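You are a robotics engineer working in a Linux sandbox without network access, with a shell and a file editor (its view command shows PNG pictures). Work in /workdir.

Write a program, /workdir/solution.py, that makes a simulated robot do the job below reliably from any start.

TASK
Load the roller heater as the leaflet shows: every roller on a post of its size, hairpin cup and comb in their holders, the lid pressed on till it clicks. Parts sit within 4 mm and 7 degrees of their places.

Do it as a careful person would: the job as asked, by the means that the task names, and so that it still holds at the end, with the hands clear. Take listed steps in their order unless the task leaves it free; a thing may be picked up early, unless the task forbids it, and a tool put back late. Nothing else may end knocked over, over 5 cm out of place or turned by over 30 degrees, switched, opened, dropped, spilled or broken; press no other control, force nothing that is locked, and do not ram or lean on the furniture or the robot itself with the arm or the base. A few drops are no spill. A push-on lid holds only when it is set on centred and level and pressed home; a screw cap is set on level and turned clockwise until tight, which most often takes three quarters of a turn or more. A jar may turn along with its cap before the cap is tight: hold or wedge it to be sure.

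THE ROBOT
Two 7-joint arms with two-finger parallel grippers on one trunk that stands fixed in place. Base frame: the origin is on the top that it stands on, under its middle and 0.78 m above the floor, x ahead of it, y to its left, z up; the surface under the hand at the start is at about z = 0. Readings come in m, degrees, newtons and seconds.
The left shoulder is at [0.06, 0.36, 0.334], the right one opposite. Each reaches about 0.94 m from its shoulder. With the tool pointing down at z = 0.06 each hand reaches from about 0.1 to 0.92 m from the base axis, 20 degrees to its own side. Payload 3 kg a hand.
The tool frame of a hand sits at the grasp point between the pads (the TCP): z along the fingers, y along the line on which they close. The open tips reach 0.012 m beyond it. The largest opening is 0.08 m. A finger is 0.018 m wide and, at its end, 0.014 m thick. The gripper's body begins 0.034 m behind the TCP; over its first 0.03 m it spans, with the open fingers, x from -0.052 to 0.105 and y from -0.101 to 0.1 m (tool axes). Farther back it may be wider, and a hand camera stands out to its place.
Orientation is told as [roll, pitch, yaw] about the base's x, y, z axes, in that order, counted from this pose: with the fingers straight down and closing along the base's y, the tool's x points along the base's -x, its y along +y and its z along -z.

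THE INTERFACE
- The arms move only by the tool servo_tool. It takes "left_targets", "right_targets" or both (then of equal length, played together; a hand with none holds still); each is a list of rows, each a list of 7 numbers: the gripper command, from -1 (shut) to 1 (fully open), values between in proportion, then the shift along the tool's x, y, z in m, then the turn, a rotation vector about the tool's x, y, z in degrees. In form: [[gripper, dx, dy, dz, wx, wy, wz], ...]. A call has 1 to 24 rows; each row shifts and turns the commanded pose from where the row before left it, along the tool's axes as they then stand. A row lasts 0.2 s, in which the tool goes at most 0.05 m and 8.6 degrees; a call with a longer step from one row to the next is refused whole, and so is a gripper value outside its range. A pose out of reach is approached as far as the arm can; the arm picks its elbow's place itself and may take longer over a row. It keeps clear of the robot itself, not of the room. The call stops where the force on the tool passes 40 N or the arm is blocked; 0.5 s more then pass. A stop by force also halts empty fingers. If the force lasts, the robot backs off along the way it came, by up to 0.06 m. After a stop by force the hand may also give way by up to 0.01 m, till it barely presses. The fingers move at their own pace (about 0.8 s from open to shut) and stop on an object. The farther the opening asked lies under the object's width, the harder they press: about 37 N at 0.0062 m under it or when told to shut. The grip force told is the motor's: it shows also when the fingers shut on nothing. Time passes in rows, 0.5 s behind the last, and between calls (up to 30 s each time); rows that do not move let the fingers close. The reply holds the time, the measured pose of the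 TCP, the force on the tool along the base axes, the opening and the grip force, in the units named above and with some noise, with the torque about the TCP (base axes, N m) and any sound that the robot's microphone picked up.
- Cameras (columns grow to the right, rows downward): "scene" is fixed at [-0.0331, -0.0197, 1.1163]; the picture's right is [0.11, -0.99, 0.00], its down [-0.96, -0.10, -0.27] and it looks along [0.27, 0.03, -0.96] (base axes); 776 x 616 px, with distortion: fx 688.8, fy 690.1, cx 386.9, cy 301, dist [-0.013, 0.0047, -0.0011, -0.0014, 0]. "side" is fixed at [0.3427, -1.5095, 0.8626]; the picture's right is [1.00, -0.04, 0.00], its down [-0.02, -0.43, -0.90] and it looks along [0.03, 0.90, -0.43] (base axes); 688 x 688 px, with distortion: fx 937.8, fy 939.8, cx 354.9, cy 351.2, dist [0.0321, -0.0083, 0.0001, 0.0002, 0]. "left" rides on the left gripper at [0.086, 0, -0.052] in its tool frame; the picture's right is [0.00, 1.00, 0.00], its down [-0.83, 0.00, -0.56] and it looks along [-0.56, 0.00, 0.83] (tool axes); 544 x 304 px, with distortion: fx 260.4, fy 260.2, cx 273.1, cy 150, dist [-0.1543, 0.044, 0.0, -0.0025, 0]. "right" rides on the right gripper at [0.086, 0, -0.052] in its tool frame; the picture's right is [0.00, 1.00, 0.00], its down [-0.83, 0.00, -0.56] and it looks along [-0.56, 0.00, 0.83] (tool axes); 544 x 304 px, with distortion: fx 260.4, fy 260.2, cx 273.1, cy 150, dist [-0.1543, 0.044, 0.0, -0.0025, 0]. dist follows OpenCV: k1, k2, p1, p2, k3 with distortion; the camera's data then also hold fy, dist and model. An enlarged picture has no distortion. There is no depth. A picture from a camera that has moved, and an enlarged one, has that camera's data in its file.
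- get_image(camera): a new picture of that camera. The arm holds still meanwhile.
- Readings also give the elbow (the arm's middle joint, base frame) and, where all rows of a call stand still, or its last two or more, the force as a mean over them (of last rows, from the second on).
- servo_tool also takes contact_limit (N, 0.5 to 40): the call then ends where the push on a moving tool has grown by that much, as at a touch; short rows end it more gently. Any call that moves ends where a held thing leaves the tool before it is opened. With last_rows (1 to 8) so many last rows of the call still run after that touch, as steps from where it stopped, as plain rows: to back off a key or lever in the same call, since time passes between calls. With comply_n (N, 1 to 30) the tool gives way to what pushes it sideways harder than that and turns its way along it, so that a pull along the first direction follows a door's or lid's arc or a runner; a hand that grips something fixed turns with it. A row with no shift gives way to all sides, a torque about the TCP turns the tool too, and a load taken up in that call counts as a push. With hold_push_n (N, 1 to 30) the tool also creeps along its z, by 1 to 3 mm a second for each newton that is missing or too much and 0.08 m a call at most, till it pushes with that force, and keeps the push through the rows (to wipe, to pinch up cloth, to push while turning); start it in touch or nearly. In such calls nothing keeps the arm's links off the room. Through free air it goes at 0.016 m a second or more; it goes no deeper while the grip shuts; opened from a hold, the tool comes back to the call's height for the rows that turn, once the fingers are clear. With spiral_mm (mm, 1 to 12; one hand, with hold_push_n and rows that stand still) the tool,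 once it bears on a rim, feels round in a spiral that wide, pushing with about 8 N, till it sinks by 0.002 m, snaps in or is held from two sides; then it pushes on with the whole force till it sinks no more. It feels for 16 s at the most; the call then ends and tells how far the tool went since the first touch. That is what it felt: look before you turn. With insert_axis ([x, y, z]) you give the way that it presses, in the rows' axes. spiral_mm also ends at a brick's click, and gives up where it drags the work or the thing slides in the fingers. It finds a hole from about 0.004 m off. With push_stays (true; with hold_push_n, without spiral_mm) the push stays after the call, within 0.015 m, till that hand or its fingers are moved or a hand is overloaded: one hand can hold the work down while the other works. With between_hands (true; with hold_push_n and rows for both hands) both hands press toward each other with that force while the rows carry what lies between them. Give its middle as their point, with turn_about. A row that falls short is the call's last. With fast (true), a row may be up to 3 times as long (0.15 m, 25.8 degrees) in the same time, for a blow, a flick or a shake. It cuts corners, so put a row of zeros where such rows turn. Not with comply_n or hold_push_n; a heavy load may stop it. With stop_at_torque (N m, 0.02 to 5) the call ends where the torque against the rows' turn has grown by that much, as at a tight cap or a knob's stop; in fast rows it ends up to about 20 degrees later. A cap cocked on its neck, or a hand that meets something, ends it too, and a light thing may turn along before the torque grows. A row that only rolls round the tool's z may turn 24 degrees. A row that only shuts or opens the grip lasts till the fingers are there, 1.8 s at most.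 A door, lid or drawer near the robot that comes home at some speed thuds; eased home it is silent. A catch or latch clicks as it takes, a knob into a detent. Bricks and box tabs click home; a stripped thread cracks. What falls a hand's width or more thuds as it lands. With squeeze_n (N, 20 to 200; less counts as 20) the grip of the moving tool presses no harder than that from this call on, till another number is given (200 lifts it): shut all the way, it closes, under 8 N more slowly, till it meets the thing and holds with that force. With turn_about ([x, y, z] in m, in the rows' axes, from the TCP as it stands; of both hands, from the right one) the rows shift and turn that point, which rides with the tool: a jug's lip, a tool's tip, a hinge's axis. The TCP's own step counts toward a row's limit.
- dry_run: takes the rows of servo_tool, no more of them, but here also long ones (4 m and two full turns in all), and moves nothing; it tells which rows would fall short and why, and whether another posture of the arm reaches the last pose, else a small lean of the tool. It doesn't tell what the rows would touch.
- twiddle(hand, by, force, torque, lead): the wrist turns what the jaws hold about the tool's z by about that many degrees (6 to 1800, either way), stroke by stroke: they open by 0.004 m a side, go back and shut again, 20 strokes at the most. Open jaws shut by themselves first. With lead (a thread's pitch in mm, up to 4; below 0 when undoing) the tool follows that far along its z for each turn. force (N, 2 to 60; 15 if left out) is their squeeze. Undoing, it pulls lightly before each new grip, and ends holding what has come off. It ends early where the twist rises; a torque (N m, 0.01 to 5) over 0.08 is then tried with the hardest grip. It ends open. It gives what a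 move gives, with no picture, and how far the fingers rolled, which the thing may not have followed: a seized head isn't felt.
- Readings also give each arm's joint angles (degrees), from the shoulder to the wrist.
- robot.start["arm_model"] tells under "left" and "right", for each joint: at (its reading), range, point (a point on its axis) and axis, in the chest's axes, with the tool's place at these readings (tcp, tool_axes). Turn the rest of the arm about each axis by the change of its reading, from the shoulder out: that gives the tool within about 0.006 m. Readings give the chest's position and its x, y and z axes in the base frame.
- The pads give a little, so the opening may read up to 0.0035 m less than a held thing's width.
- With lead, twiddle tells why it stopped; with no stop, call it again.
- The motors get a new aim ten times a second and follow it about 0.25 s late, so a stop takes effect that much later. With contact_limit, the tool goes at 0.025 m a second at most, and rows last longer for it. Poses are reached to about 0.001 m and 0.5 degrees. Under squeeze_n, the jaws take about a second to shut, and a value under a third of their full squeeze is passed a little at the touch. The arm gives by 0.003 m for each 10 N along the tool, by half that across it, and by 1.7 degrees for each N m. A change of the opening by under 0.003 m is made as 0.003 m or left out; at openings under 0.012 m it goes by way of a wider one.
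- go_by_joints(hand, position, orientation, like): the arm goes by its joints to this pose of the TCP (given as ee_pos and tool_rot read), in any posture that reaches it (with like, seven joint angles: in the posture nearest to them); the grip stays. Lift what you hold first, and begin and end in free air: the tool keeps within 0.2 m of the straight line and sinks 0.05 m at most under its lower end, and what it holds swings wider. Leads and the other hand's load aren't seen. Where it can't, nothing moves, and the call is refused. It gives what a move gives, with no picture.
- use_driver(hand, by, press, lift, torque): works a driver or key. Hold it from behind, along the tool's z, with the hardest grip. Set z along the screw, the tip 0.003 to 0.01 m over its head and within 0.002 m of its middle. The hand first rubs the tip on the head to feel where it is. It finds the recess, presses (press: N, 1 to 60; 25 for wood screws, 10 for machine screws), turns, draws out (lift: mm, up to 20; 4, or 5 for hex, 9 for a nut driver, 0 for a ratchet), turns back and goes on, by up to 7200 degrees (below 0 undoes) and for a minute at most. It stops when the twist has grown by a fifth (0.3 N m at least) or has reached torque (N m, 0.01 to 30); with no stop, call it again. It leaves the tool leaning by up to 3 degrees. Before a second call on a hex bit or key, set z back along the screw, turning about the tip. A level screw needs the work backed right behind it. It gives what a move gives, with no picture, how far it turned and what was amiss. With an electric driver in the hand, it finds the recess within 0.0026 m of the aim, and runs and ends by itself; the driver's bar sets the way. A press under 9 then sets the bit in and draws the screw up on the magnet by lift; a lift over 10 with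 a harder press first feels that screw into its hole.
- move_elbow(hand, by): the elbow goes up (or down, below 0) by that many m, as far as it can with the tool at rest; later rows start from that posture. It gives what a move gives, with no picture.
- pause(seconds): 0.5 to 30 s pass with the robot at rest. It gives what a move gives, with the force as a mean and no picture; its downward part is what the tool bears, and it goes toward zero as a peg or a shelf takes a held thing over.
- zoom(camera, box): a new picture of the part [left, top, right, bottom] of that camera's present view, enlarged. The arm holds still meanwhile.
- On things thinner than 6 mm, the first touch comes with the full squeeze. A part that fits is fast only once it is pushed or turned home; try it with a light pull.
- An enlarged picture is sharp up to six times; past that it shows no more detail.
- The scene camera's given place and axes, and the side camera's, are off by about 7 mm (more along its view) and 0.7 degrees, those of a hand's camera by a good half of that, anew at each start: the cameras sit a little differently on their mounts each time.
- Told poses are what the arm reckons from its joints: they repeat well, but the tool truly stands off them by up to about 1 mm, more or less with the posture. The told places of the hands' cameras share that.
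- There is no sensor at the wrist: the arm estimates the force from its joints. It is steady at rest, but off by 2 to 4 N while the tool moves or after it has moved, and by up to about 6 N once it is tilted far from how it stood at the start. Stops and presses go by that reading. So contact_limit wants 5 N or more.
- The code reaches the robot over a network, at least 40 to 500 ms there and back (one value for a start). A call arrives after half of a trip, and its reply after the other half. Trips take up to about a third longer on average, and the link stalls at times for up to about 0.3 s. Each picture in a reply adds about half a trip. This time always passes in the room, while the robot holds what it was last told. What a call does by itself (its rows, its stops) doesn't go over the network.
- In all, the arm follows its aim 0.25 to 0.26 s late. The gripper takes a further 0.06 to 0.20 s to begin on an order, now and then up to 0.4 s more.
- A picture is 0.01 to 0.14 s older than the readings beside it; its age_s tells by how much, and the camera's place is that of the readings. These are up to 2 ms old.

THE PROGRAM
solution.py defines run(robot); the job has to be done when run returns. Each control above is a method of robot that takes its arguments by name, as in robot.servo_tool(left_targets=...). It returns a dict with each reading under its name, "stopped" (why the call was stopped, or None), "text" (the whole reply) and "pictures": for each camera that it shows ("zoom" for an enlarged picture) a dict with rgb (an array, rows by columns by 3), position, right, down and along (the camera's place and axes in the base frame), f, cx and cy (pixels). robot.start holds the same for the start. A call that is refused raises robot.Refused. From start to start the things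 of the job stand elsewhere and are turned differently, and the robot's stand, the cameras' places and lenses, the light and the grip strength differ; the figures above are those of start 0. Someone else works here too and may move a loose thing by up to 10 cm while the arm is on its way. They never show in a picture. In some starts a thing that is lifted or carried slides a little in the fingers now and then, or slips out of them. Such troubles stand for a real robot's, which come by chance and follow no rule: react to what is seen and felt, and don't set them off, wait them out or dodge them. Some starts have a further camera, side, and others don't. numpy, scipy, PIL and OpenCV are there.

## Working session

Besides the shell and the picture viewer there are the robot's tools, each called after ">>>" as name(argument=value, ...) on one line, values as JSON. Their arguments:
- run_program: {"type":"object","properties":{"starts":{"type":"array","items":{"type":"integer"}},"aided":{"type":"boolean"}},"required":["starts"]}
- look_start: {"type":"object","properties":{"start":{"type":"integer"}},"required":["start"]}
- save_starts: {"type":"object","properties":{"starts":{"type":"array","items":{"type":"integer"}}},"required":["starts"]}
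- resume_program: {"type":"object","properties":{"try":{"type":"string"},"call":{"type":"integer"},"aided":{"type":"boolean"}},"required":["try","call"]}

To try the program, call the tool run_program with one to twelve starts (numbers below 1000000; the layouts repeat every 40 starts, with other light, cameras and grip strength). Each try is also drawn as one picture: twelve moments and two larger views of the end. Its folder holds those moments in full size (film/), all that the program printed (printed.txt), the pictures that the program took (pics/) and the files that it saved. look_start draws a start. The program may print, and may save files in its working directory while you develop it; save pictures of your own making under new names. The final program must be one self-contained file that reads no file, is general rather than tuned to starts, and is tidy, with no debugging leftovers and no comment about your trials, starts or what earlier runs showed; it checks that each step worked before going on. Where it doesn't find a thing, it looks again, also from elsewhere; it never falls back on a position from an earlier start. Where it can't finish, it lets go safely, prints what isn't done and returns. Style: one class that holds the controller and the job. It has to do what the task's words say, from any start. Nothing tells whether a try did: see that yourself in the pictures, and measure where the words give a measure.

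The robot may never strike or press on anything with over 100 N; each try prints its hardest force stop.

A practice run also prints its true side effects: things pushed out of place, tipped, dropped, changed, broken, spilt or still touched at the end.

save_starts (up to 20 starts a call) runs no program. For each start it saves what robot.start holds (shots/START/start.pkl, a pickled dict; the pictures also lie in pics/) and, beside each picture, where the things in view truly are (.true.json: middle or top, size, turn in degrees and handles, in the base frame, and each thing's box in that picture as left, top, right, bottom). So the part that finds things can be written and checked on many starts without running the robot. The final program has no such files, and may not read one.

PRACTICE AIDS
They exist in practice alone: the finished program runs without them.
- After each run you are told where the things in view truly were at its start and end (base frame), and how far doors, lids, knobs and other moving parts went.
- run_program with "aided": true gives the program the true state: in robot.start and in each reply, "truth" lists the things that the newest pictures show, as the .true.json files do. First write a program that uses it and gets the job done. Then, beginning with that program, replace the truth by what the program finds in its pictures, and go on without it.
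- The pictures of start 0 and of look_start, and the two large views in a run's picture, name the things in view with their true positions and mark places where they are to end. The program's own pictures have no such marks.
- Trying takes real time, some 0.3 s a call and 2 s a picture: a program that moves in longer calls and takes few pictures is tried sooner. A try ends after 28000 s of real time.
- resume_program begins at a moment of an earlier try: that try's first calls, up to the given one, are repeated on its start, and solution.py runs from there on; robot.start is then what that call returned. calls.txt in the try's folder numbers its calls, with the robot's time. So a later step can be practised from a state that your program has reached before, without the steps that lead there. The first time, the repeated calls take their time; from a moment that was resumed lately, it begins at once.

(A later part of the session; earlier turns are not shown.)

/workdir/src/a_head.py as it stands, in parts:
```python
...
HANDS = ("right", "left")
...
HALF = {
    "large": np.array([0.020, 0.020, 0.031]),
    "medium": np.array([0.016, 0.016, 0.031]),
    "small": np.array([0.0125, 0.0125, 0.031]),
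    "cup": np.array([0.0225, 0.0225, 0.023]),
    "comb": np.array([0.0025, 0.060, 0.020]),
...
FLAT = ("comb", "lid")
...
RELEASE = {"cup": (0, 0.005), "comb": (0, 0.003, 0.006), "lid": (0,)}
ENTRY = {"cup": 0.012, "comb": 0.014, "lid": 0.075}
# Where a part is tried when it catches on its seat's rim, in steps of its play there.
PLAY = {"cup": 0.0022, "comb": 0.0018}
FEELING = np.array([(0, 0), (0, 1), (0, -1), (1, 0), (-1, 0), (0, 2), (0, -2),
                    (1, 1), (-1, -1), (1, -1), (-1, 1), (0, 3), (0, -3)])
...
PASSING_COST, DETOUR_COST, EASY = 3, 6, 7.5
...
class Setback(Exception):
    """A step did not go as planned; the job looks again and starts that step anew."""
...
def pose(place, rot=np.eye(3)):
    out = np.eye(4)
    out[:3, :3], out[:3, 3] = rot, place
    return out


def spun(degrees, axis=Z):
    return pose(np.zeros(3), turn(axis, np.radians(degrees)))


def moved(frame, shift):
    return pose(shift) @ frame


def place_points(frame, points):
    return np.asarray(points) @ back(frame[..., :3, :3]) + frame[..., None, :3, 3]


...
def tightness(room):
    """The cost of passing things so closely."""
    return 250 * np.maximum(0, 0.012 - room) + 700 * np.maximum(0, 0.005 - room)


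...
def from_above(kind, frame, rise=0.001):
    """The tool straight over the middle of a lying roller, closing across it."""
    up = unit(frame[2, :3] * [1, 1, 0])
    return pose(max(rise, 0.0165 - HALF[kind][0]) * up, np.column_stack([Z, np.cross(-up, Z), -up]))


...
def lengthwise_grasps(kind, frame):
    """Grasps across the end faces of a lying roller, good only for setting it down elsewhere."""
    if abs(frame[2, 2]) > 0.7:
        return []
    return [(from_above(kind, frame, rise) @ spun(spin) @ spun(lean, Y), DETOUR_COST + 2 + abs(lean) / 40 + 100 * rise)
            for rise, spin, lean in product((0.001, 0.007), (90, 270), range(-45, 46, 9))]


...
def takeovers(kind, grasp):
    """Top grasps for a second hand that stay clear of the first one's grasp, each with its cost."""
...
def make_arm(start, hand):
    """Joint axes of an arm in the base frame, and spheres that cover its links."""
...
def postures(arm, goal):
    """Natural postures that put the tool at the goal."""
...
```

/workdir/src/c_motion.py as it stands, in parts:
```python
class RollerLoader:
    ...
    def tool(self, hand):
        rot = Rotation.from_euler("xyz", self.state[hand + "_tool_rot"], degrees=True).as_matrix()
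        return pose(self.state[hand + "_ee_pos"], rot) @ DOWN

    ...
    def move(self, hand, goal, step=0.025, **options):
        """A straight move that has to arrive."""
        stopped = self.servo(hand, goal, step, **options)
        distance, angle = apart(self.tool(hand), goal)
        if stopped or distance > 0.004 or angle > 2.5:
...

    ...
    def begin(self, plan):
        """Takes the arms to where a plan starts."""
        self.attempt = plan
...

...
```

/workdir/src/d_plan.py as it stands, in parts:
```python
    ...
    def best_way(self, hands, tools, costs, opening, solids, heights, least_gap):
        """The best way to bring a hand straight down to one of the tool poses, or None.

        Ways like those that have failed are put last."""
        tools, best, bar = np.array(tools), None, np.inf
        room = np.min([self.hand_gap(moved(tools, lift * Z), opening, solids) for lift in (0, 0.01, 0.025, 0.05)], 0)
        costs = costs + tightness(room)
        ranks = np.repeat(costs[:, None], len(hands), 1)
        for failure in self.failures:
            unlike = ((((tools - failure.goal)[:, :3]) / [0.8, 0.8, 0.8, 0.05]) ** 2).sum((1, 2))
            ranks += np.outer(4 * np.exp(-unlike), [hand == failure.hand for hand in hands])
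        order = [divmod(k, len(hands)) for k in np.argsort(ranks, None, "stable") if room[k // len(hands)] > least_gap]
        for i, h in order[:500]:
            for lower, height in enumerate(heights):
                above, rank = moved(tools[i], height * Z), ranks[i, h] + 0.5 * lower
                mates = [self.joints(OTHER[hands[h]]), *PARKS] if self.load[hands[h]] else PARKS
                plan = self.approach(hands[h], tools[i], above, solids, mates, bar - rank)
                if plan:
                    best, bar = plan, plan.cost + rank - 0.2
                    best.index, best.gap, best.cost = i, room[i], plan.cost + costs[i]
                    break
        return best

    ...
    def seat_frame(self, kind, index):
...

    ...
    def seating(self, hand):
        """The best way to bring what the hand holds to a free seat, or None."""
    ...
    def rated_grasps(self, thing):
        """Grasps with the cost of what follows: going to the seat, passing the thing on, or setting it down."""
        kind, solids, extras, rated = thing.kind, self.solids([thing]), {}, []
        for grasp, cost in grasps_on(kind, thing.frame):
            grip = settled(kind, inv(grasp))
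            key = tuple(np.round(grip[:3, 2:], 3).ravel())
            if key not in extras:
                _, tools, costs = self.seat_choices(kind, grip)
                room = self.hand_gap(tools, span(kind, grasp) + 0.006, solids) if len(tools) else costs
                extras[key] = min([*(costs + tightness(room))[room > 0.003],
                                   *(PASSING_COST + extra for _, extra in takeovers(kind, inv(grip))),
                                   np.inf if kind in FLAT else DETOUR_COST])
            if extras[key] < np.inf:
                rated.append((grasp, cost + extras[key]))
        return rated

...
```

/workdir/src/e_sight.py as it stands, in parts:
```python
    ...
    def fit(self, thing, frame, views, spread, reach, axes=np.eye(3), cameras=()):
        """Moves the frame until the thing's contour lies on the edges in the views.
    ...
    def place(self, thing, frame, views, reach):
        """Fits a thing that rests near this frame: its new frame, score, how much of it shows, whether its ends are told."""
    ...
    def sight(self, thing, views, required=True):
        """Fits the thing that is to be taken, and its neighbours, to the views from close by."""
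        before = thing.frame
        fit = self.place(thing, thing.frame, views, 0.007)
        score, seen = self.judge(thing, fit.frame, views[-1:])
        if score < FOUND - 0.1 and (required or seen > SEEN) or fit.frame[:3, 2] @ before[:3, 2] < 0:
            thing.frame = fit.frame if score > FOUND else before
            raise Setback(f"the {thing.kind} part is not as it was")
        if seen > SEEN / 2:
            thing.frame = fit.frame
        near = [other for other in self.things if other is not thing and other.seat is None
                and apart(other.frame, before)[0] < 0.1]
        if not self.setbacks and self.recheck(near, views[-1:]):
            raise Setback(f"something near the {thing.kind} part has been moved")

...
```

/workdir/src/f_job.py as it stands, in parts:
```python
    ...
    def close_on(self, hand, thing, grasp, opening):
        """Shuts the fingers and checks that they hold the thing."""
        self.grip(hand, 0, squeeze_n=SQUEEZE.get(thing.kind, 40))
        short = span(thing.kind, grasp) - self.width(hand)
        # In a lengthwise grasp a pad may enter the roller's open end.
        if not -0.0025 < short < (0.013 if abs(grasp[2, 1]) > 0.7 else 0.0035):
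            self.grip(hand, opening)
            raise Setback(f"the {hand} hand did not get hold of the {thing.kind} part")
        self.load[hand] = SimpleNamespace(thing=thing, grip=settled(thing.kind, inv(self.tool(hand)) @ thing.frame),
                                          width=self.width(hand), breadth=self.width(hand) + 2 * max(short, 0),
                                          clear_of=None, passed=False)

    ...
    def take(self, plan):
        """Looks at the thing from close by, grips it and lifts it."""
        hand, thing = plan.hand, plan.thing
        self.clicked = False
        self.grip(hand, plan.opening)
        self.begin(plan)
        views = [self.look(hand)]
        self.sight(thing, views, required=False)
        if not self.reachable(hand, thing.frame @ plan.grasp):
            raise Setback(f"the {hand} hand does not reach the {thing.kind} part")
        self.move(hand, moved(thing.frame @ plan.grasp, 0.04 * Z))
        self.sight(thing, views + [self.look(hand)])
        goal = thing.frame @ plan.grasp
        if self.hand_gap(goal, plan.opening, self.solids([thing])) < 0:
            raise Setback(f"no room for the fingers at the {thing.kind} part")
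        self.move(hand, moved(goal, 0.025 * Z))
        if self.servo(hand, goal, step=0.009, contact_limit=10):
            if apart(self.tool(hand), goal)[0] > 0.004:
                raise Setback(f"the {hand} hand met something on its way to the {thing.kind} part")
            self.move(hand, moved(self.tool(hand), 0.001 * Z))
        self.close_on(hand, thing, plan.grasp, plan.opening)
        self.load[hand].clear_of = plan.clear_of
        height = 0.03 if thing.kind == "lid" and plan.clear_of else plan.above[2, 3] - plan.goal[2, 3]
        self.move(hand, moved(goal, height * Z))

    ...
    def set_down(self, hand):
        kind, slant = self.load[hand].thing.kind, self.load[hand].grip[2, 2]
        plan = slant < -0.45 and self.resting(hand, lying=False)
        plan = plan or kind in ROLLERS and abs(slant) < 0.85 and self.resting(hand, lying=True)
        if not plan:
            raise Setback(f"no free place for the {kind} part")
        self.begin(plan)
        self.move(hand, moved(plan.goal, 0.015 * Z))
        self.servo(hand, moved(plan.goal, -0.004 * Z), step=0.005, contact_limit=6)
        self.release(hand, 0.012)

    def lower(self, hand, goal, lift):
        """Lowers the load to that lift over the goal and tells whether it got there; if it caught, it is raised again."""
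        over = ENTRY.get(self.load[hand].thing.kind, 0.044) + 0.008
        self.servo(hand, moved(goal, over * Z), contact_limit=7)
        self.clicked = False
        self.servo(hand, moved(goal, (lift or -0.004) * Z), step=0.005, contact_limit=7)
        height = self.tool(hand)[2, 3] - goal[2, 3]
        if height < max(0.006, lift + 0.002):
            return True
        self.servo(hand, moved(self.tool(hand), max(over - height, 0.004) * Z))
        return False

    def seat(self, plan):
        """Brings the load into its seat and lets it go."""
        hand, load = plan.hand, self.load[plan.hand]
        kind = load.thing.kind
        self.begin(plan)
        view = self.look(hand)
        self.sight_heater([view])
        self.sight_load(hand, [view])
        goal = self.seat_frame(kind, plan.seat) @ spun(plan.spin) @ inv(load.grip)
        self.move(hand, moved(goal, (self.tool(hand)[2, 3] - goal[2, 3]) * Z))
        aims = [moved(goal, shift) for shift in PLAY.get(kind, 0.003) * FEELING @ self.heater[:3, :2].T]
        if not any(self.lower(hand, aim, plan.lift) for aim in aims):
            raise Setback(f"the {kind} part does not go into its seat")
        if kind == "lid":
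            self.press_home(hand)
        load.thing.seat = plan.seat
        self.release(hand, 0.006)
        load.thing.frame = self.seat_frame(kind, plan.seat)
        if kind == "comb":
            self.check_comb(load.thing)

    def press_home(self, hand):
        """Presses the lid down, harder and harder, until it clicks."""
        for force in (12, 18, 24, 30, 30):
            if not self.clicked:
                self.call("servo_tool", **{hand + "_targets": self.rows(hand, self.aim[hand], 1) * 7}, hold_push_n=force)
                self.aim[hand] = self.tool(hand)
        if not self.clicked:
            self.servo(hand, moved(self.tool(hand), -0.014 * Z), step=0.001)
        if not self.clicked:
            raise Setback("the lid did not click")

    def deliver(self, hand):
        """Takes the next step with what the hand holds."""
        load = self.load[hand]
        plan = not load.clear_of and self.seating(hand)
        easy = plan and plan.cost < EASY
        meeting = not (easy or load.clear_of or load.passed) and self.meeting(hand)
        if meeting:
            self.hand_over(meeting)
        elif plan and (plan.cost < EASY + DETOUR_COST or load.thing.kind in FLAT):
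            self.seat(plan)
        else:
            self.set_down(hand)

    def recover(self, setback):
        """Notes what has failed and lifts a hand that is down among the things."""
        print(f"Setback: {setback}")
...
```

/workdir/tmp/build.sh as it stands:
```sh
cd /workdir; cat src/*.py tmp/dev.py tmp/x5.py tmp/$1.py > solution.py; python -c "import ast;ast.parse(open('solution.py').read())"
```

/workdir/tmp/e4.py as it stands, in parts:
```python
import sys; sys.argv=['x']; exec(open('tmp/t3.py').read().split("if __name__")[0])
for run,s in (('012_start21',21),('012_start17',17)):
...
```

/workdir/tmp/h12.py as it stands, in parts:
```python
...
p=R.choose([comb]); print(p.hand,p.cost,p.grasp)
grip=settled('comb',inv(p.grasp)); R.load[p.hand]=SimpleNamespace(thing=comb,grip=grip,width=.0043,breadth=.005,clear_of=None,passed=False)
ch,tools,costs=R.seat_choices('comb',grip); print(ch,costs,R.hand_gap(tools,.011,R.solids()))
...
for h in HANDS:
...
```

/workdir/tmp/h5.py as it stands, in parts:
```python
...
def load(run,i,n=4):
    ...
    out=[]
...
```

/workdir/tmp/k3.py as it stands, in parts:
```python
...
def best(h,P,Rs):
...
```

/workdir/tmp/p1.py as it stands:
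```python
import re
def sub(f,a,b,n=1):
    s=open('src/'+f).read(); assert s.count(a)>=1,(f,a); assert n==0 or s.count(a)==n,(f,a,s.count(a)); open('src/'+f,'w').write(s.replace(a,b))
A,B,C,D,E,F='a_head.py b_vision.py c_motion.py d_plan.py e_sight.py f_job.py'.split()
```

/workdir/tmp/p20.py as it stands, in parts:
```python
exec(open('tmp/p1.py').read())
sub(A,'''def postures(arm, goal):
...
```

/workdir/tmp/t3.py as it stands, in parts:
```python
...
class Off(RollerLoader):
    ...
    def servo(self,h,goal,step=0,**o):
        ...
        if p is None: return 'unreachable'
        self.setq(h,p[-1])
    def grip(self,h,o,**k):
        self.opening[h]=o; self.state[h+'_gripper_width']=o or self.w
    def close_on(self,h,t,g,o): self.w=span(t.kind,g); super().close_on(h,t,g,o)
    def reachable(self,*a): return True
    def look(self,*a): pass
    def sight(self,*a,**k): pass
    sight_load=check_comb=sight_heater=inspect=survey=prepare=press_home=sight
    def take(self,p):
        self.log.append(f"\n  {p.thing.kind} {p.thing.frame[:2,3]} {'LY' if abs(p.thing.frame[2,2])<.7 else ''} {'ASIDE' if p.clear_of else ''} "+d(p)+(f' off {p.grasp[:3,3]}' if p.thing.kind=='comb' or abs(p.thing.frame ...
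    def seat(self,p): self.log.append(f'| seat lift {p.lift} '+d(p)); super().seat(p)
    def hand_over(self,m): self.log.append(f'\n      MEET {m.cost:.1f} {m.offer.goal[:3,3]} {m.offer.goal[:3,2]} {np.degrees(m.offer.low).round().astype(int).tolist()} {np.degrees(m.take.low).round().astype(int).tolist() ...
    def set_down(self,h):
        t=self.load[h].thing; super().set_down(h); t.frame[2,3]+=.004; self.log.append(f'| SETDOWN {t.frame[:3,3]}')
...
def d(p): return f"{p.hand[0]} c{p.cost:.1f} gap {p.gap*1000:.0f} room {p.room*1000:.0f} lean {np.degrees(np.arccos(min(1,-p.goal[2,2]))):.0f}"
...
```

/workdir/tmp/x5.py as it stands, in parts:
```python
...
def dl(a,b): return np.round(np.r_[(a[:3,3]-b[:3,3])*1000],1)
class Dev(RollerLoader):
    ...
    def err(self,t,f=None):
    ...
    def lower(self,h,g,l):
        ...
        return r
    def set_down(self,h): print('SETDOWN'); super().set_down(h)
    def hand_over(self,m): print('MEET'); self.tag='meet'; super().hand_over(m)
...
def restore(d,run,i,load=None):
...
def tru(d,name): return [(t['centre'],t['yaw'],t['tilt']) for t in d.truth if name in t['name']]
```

View /workdir/tmp/m0.png

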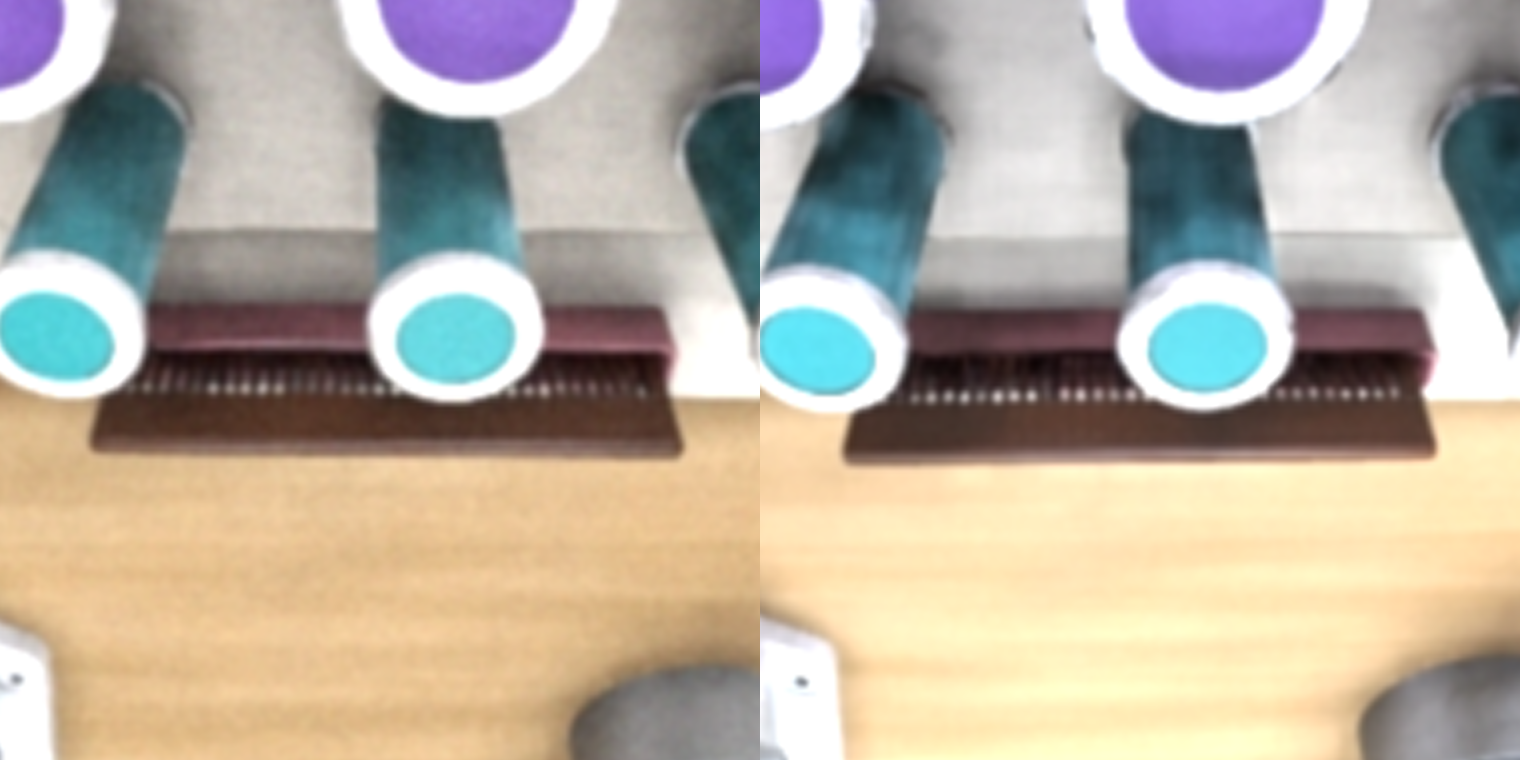

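```bash
cd /workdir && cat > tmp/p21.py <<'EOF'
exec(open('tmp/p1.py').read())
sub(A,'''ENTRY = {"cup": 0.012, "comb": 0.014, "lid": 0.075}
# Where a part is tried when it catches on its seat's rim, in steps of its play there.
PLAY = {"cup": 0.0022, "comb": 0.0018}
''','''# Heights over its seat at which a part enters it, and under which it is surely in; the default is for rollers.
ENTRY = {"cup": (0.012, 0.007), "lid": (0.075, 0.016)}
# Where a part is tried when it catches on its seat's rim, in steps of its play there.
PLAY = {"cup": 0.0022}
SIDESTEPS = 0.001 * np.array([(0, 0), (1, 0), (-1, 0), (2, 0), (-2, 0), (0, 0), (3, 0), (-3, 0)])
''')
sub(A,'''    return [(from_above(kind, frame, rise) @ spun(spin) @ spun(lean, Y), DETOUR_COST + 2 + abs(lean) / 40 + 100 * rise)
            for rise, spin, lean in product((0.001, 0.007), (90, 270), range(-45, 46, 9))]''',
'''    # The pads are kept over the axis, so that they do not enter the open end.
    return [(from_above(kind, frame, 0.0075) @ spun(spin) @ spun(lean, Y), DETOUR_COST + 2.5 + abs(lean) / 40)
            for spin, lean in product((90, 270), range(-45, 46, 9))]''')
sub(D,'''        Ways like those that have failed are put last."""''','''        The costs are given per pose, or per pose and hand. Ways like those that have failed are put last."""''')
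sub(D,'''        costs = costs + tightness(room)
        ranks = np.repeat(costs[:, None], len(hands), 1)
''','''        costs = costs.reshape(len(tools), -1) + np.outer(tightness(room), np.ones(len(hands)))
        ranks = np.where(room[:, None] > least_gap, costs, np.inf)
''')
sub(D,'''if room[k // len(hands)] > least_gap]''','''if ranks.flat[k] < np.inf]''')
sub(D,'''best.index, best.gap, best.cost = i, room[i], plan.cost + costs[i]''','''best.index, best.gap, best.cost = i, room[i], plan.cost + costs[i, h]''')
sub(D,'''"""Grasps with the cost of what follows: going to the seat, passing the thing on, or setting it down."""''',
'''"""Grasps with each hand's cost of what follows: going to the seat, passing the thing on, or setting it down."""''')
sub(D,'''                extras[key] = min([*(costs + tightness(room))[room > 0.003],
                                   *(PASSING_COST + extra for _, extra in takeovers(kind, inv(grip))),
                                   np.inf if kind in FLAT else DETOUR_COST])
            if extras[key] < np.inf:
''','''                indirect = min([*(PASSING_COST + extra for _, extra in takeovers(kind, inv(grip))),
                                np.inf if kind == "comb" else DETOUR_COST])
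                costs = np.where(room > 0.003, costs + tightness(room), np.inf)
                order = [i for i in np.argsort(costs) if costs[i] < indirect]
                extras[key] = np.array([next((costs[i] for i in order if kind not in FLAT or len(postures(arm, tools[i]))),
                                             indirect) for arm in self.arms.values()])
            if extras[key].min() < np.inf:
''')
sub(E,'''        fit = self.place(thing, thing.frame, views, 0.007)
        score, seen =''','''        fit = self.place(thing, thing.frame, views, 0.007)
        if thing.kind == "comb":
            # The hand sees the comb end-on, which tells little about its place along its length.
            fit.frame = fit.frame @ pose((inv(fit.frame) @ before)[1, 3] * Y)
        score, seen =''')
sub(F,'''        # In a lengthwise grasp a pad may enter the roller's open end.
        if not -0.0025 < short < (0.013 if abs(grasp[2, 1]) > 0.7 else 0.0035):''','''        if not -0.0025 < short < 0.0035:''')
sub(F,'''clear_of=None, passed=False)''','''clear_of=None, passed=False, taking=self.attempt)''')
sub(F,'''self.move(hand, moved(thing.frame @ plan.grasp, 0.04 * Z))''','''self.move(hand, moved(thing.frame @ plan.grasp, 0.04 * Z), contact_limit=15)''')
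sub(F,'''self.move(hand, moved(goal, 0.025 * Z))''','''self.move(hand, moved(goal, 0.025 * Z), contact_limit=15)''')
sub(F,'''self.move(hand, moved(plan.goal, 0.015 * Z))''','''self.move(hand, moved(plan.goal, 0.015 * Z), contact_limit=15)''')
sub(F,'''        over = ENTRY.get(self.load[hand].thing.kind, 0.044) + 0.008
        self.servo(hand, moved(goal, over * Z), contact_limit=7)
''','''        kind = self.load[hand].thing.kind
        entry, inside = ENTRY.get(kind, (0.044, 0.02))
        self.servo(hand, moved(goal, (entry + 0.008) * Z), contact_limit=7)
''')
sub(F,'''        if height < max(0.006, lift + 0.002):
            return True
        self.servo(hand, moved(self.tool(hand), max(over - height, 0.004) * Z))
        return False
''','''        if height < inside and (kind != "lid" or self.press_home(hand)):
            return True
        self.servo(hand, moved(self.tool(hand), max(entry + 0.008 - height, 0.004) * Z))
        return False

    def thread(self, hand, goal, lift):
        """Dips one corner of the comb into the slot, slides it to the slot's end and lowers the rest there.

        Tells whether it went in; if it caught, it is raised again."""
        grip = self.load[hand].grip
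        end = np.sign(place_points(inv(grip), [-0.01 * X])[0, 1])
        corner = grip @ pose(HALF["comb"] * [0, end, -1])
        slot = goal @ corner
        dip = slot @ pose([0, -0.007 * end, 0.007]) @ spun(-6 * end, X) @ inv(corner)
        self.move(hand, moved(dip, 0.02 * Z), contact_limit=15)
        self.servo(hand, dip, step=0.002, contact_limit=6)
        if self.tool(hand)[2, 3] - dip[2, 3] < 0.005:
            self.servo(hand, moved(self.aim[hand], 0.015 * end * slot[:3, 1]), step=0.0007, contact_limit=5)
            level = pose((self.aim[hand] @ corner)[:3, 3], slot[:3, :3]) @ inv(corner)
            if not self.servo(hand, level, step=0.0015, contact_limit=7):
                self.servo(hand, moved(level, (goal[2, 3] + lift - level[2, 3]) * Z), step=0.003, contact_limit=7)
                return True
        self.move(hand, moved(self.tool(hand), 0.02 * Z))
        return False
''')
sub(F,'''        aims = [moved(goal, shift) for shift in PLAY.get(kind, 0.003) * FEELING @ self.heater[:3, :2].T]
        if not any(self.lower(hand, aim, plan.lift) for aim in aims):
            raise Setback(f"the {kind} part does not go into its seat")
        if kind == "lid":
            self.press_home(hand)
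''','''        insert, shifts = (self.thread, SIDESTEPS) if kind == "comb" else (self.lower, PLAY.get(kind, 0.003) * FEELING)
        if not any(insert(hand, moved(goal, self.heater[:3, :2] @ shift), plan.lift) for shift in shifts):
            raise Setback(f"the {kind} part does not go into its seat")
''')
sub(F,'''"""Presses the lid down, harder and harder, until it clicks."""''','''"""Presses the lid down, harder and harder; tells whether it has clicked."""''')
sub(F,'''        if not self.clicked:
            raise Setback("the lid did not click")
''','''        return self.clicked
''')
sub(F,'''        else:
            self.set_down(hand)

    def recover''','''        else:
            self.failures += [load.taking] if load.taking else []
            self.set_down(hand)

    def recover''')
s=open('tmp/x5.py').read()
s=s.replace('''    def set_down(self,h): print''','''    def thread(self,h,g,l):
        r=super().thread(h,g,l); print('  THREAD' if r else '  CAUGHT comb',dl(self.tool(h),g)); return r
    def set_down(self,h): print''').replace("clear_of=None,passed=False)","clear_of=None,passed=False,taking=None)")
open('tmp/x5.py','w').write(s)
s=open('tmp/t3.py').read()
s=s.replace("    sight_load=check_comb=sight_heater=inspect=survey=prepare=press_home=sight\n","    sight_load=check_comb=sight_heater=inspect=survey=prepare=sight\n    def press_home(self,h): return True\n")
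open('tmp/t3.py','w').write(s)
EOF
python tmp/p21.py; export OMP_NUM_THREADS=1; python tmp/h12.py | head -12; (python tmp/t3.py 0 0 7 14 2>&1 | cut -c1-170) 
cat > tmp/m_e4.py <<'EOF'
def MAIN(d):
    import json
    run,i=json.load(open('/workdir/tmp/arg.json'))
    s=int(run.split('start')[1])
    st0=pickle.load(open(f'/workdir/shots/{s%40}/start.pkl','rb')); d.arms={h:make_arm(st0,h) for h in HANDS}; d.robot.start=dict(d.robot.start,pictures=st0['pictures'])
    restore(d,run,i,True)
    h=[h for h in HANDS if d.load[h]][0]; load=d.load[h]; g0=load.grip
    for e in (0,0.004,-0.004,0.002):
        load.grip=g0@pose(e*Y); plan=d.seating(h); d.begin(plan)
        goal=d.seat_frame('comb',0)@spun(plan.spin)@inv(load.grip)
        d.move(h,moved(goal,(d.tool(h)[2,3]-goal[2,3])*Z)); d.look('scene'); print('The before',e,tru(d,'comb'),d.err(load.thing,d.tool(h)@load.grip))
        ok=any(d.thread(h,moved(goal,d.heater[:3,:2]@x),plan.lift) for x in SIDESTEPS)
        d.look(h); print('The after',ok,tru(d,'comb'),tru(d,'roller heater'),dl(d.tool(h),goal))
        d.move(h,moved(d.tool(h),.06*Z))
EOF
echo '["022_start207",107]' > tmp/arg.json; sh tmp/build.sh m_e4
```

```text
[[-1.    0.02 -0.    0.27]
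 [-0.02 -1.    0.01 -0.2 ]
 [-0.    0.01  1.    0.03]
 [ 0.    0.    0.    1.  ]] [('large', 0), ('large', 1), ('large', 2), ('large', 3), ('medium', 1), ('medium', 0), ('medium', 2), ('small', 0), ('small', 1), ('small', 2), ('cup', 0), ('comb', None), ('lid', None)]
left 3.777036041992723 [[-0.   -1.    0.    0.  ]
 [-1.    0.    0.    0.02]
 [ 0.    0.   -1.    0.02]
 [ 0.    0.    0.    1.  ]]
[(0, 0, 0), (0, 0, 0.003), (0, 0, 0.006), (0, 180, 0), (0, 180, 0.003), (0, 180, 0.006)] [0.   0.75 1.5  0.   0.75 1.5 ] [0.   0.01 0.01 0.   0.01 0.01]
namespace(hand='left', goal=array([[-0.  ,  1.  ,  0.  ,  0.26],
       [ 1.  ,  0.  ,  0.  ,  0.12],
       [ 0.  ,  0.  , -1.  ,  0.08],
The heater is loaded and its lid has clicked.
7 seated 13 t 24 
  medium [ 0.172 -0.159] LY  l c7.1 gap 5 room 24 lean 9 off [-0.001  0.    -0.019] 
      MEET 3.6 [0.36  0.005 0.228] [-0.383 -0.741 -0.551] [25, -2, 8, 144, 73, 61, -137] [54, -18, -4, 158, 12, 16, 7] | seat lift 0 r c2.1 gap 11 room 78 lean 0 
  small [ 0.195 -0.298]   l c4.3 gap 27 room 22 lean 12 | seat lift 0 l c3.4 gap 10 room 69 lean 12 
  lid [0.405 0.392]  ASIDE l c9.8 gap 92 room 140 lean 0 | SETDOWN [0.465 0.38  0.051] 
  comb [0.26 0.37]   r c7.5 gap 9 room 9 lean 8 off [0.005 0.    0.017] | seat lift 0.003 r c2.8 gap 6 room 61 lean 0 
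The heater is loaded and its lid has clicked.
14 seated 13 t 23 
  medium [ 0.203 -0.377]   l c8.6 gap 17 room 6 lean 24 | seat lift 0 l c5.5 gap 7 room 60 lean 24 
  lid [0.398 0.348]  ASIDE r c9.4 gap 91 room 38 lean 0 | SETDOWN [0.457 0.333 0.052] 
  comb [0.252 0.334]   r c6.4 gap 16 room 33 lean 12 off [ 0.    -0.052  0.017] | seat lift 0.006 r c4.8 gap 6 room 49 lean 12 
```

>>> resume_program(try="022_start207", call=349, aided=true)

```text
start 207: the program ran to its end; ended at 707 s after 60 calls; force stops 0; side effects: hr comb is still touched; picture: runs/024_start207/film.png
truly, at the start (base frame, m): roller heater middle [0.345, 0.09, 0.052], turned -90.0 degrees; large hair roller middle [0.26, -0.249, 0.04], turned -90.0 degrees; large hair roller middle [0.332, -0.105, 0.04], turned -90.0 degrees; large hair roller middle [0.404, -0.177, 0.04], turned -90.0 degrees; large hair roller middle [0.476, -0.105, 0.04], turned -90.0 degrees; medium hair roller middle [0.26, -0.105, 0.04], turned -90.0 degrees; medium hair roller middle [0.172, -0.159, 0.016], turned 80.0 degrees; medium hair roller middle [0.476, -0.177, 0.04], turned -90.0 degrees; small hair roller middle [0.26, -0.177, 0.04], turned -90.0 degrees; small hair roller middle [0.195, -0.298, 0.031], turned 8.0 degrees; small hair roller middle [0.404, -0.105, 0.04], turned -90.0 degrees; hairpin cup middle [0.404, -0.249, 0.032], turned -90.0 degrees; setting comb middle [0.26, 0.37, 0.029], turned -90.0 degrees; clear heater lid middle [0.405, 0.392, 0.062], turned -90.0 degrees; iron heat dial middle [0.495, -0.435, 0.085], turned to 0.0 degrees (shut 0.0, open 270.0); leaflet middle [0.66, 0.09, 0.133], turned -90.0 degrees
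truly, at the end (base frame, m): roller heater middle [0.345, 0.09, 0.052], turned -90.0 degrees; large hair roller middle [0.418, -0.003, 0.081], turned -60.0 degrees; large hair roller middle [0.418, 0.183, 0.081], turned -90.0 degrees; large hair roller middle [0.418, 0.058, 0.081], turned -74.0 degrees; large hair roller middle [0.417, 0.121, 0.081], turned -105.0 degrees; medium hair roller middle [0.363, 0.126, 0.081], turned -15.0 degrees; medium hair roller middle [0.364, 0.069, 0.081], turned -99.0 degrees; medium hair roller middle [0.363, 0.182, 0.081], turned -45.0 degrees; small hair roller middle [0.313, 0.126, 0.081], turned -15.0 degrees; small hair roller middle [0.312, 0.069, 0.081], turned 84.0 degrees; small hair roller middle [0.313, 0.183, 0.081], turned -89.0 degrees; hairpin cup middle [0.338, 0.003, 0.073], turned -44.0 degrees; setting comb middle [0.259, 0.135, 0.126], turned -90.0 degrees; clear heater lid middle [0.462, 0.4, 0.062], turned -90.0 degrees; green felt board middle [0.375, 0.09, 0.011], turned -90.0 degrees; leaflet middle [0.66, 0.09, 0.133], turned -90.0 degrees
truly, parts that move: iron heat dial turns from 0 (shut) to 270 (open) degrees: 0 at the start, 0 to 0 on the way, 0 at the end; case lid turns from 0 (shut) to 102 (open) degrees: 102 at the start, 102 to 102 on the way, 102 at the end; left hasp turns from 0 (shut) to 100 (open) degrees: 100 at the start, 100 to 100 on the way, 100 at the end
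The before 0 [] unseen
The after True [([0.26, 0.136, 0.066], -90.0, 0)] [([0.345, 0.09, 0.052], -90.0, 0)] [ 0.1 -5.6  3.3]
The before 0.004 [([0.259, 0.138, 0.151], -90.0, 0)] [ 0.5 -3.1 -0.1]
The after True [([0.259, 0.136, 0.067], -90.0, 0)] [([0.345, 0.09, 0.052], -90.0, 0)] [-0.3 -1.7  3.5]
The before -0.004 [([0.26, 0.146, 0.151], -90.0, 0)] [ -0.3 -11.4  -0. ]
  CAUGHT comb [-0.1 -2.2 40.6]
  CAUGHT comb [ 0.4 -2.7 39.8]
  CAUGHT comb [-0.1 -3.  40.1]
  CAUGHT comb [-0.3 -1.5 40.2]
  CAUGHT comb [ 0.2 -1.5 39.4]
  CAUGHT comb [ 0.8 -1.8 38.4]
  CAUGHT comb [-0.  -2.1 39. ]
  CAUGHT comb [-0.  -1.4 39. ]
The after False [([0.257, 0.143, 0.102], -90.0, 5)] [([0.345, 0.09, 0.052], -90.0, 0)] [-3.  -1.4 39. ]
The before 0.002 [([0.26, 0.14, 0.151], -90.0, 1)] [-0.5 -5.7 -0.3]
The after True [([0.26, 0.136, 0.066], -90.0, 1)] [([0.345, 0.09, 0.052], -90.0, 0)] [ 0.2 -4.4  3.2]
```

```bash
cd /workdir && grep -vE "SNAP" runs/024_start207/log.txt | head -24 | sed -E 's/T=.*stop=/stop=/' | cut -c1-170; cat > tmp/p22.py <<'EOF'
exec(open('tmp/p1.py').read())
sub(A,"[(0, 0), (1, 0), (-1, 0), (2, 0), (-2, 0), (0, 0), (3, 0), (-3, 0)]","[(0, 0), (1, 0), (-1, 0), (0, 7), (0, -7), (2, 0), (-2, 0), (3, 0), (-3, 0)]")
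EOF
python tmp/p22.py; sh tmp/build.sh m_all
```

```text
  #3 servo r {} t=612.8 p=[0.2596, 0.1341, 0.1677] rot=[0.2, 0.2, 90.2] F=[-0.5, 0.8, 0.0] stop=None []
The before 0 [] unseen
  #5 servo r {'contact_limit': 15} t=616.3 p=[0.2596, 0.1311, 0.1126] rot=[0.1, 6.3, 90.1] F=[-0.5, 1.1, -0.3] stop=None []
  #6 servo r {'contact_limit': 6} t=619.4 p=[0.2597, 0.1312, 0.093] rot=[0.2, 6.2, 90.1] F=[-0.1, 0.0, 0.3] stop=None []
  #7 servo r {'contact_limit': 5} t=621.3 p=[0.2598, 0.1325, 0.0932] rot=[0.2, 6.3, 90.1] F=[-0.2, -0.6, 0.2] stop=stopped in row 5 (right hand): the force on the tool ch
  #8 servo r {'contact_limit': 7} t=623.2 p=[0.2599, 0.1286, 0.0872] rot=[-0.2, 0.3, 90.0] F=[-1.1, -1.0, 0.0] stop=None []
  #9 servo r {'contact_limit': 7} t=624.5 p=[0.2598, 0.1285, 0.0834] rot=[-0.2, 0.3, 90.1] F=[-0.2, 0.0, 0.4] stop=None []
  THREAD [ 0.1 -5.6  3.3]
The after True [([0.26, 0.136, 0.066], -90.0, 0)] [([0.345, 0.09, 0.052], -90.0, 0)] [ 0.1 -5.6  3.3]
  #11 servo r {} t=626.4 p=[0.2599, 0.1286, 0.1438] rot=[-0.2, 0.3, 90.1] F=[0.1, -0.2, -0.3] stop=None []
  #13 servo r {} t=628.6 p=[0.2594, 0.1306, 0.168] rot=[-0.2, 0.3, 90.1] F=[-1.1, 0.1, -1.0] stop=None []
The before 0.004 [([0.259, 0.138, 0.151], -90.0, 0)] [ 0.5 -3.1 -0.1]
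  #15 servo r {'contact_limit': 15} t=632.1 p=[0.2601, 0.1272, 0.1132] rot=[-0.2, 5.9, 90.0] F=[0.8, 0.0, 0.4] stop=None []
  #16 servo r {'contact_limit': 6} t=635.1 p=[0.2598, 0.1276, 0.0932] rot=[-0.2, 5.9, 90.0] F=[-0.4, 0.6, -0.2] stop=None []
  #17 servo r {'contact_limit': 5} t=638.0 p=[0.2597, 0.1323, 0.0939] rot=[-0.2, 6.2, 90.0] F=[-0.3, -0.6, 0.5] stop=stopped in row 10 (right hand): the force on the tool
  #18 servo r {'contact_limit': 7} t=640.0 p=[0.2596, 0.1286, 0.0876] rot=[0.0, 0.2, 90.1] F=[-0.5, -0.4, -0.2] stop=None []
  #19 servo r {'contact_limit': 7} t=641.3 p=[0.2594, 0.1284, 0.0836] rot=[0.0, 0.2, 90.1] F=[0.3, -0.9, 0.3] stop=None []
  THREAD [-0.3 -1.7  3.5]
The after True [([0.259, 0.136, 0.067], -90.0, 0)] [([0.345, 0.09, 0.052], -90.0, 0)] [-0.3 -1.7  3.5]
  #21 servo r {} t=643.2 p=[0.2588, 0.1277, 0.1444] rot=[0.0, 0.2, 90.1] F=[-0.1, -0.8, 1.0] stop=None []
  #23 servo r {} t=645.4 p=[0.2597, 0.1383, 0.1681] rot=[0.0, 0.2, 90.1] F=[0.0, 0.6, -1.0] stop=None []
The before -0.004 [([0.26, 0.146, 0.151], -90.0, 0)] [ -0.3 -11.4  -0. ]
  #25 servo r {'contact_limit': 15} t=649.0 p=[0.2596, 0.1349, 0.1127] rot=[-0.1, 6.2, 90.2] F=[-0.2, -0.5, 0.0] stop=None []
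  #26 servo r {'contact_limit': 6} t=651.6 p=[0.2597, 0.1356, 0.1003] rot=[-0.1, 6.1, 90.1] F=[-0.9, 0.0, 2.1] stop=stopped in row 9 (right hand): the force on the tool c
```

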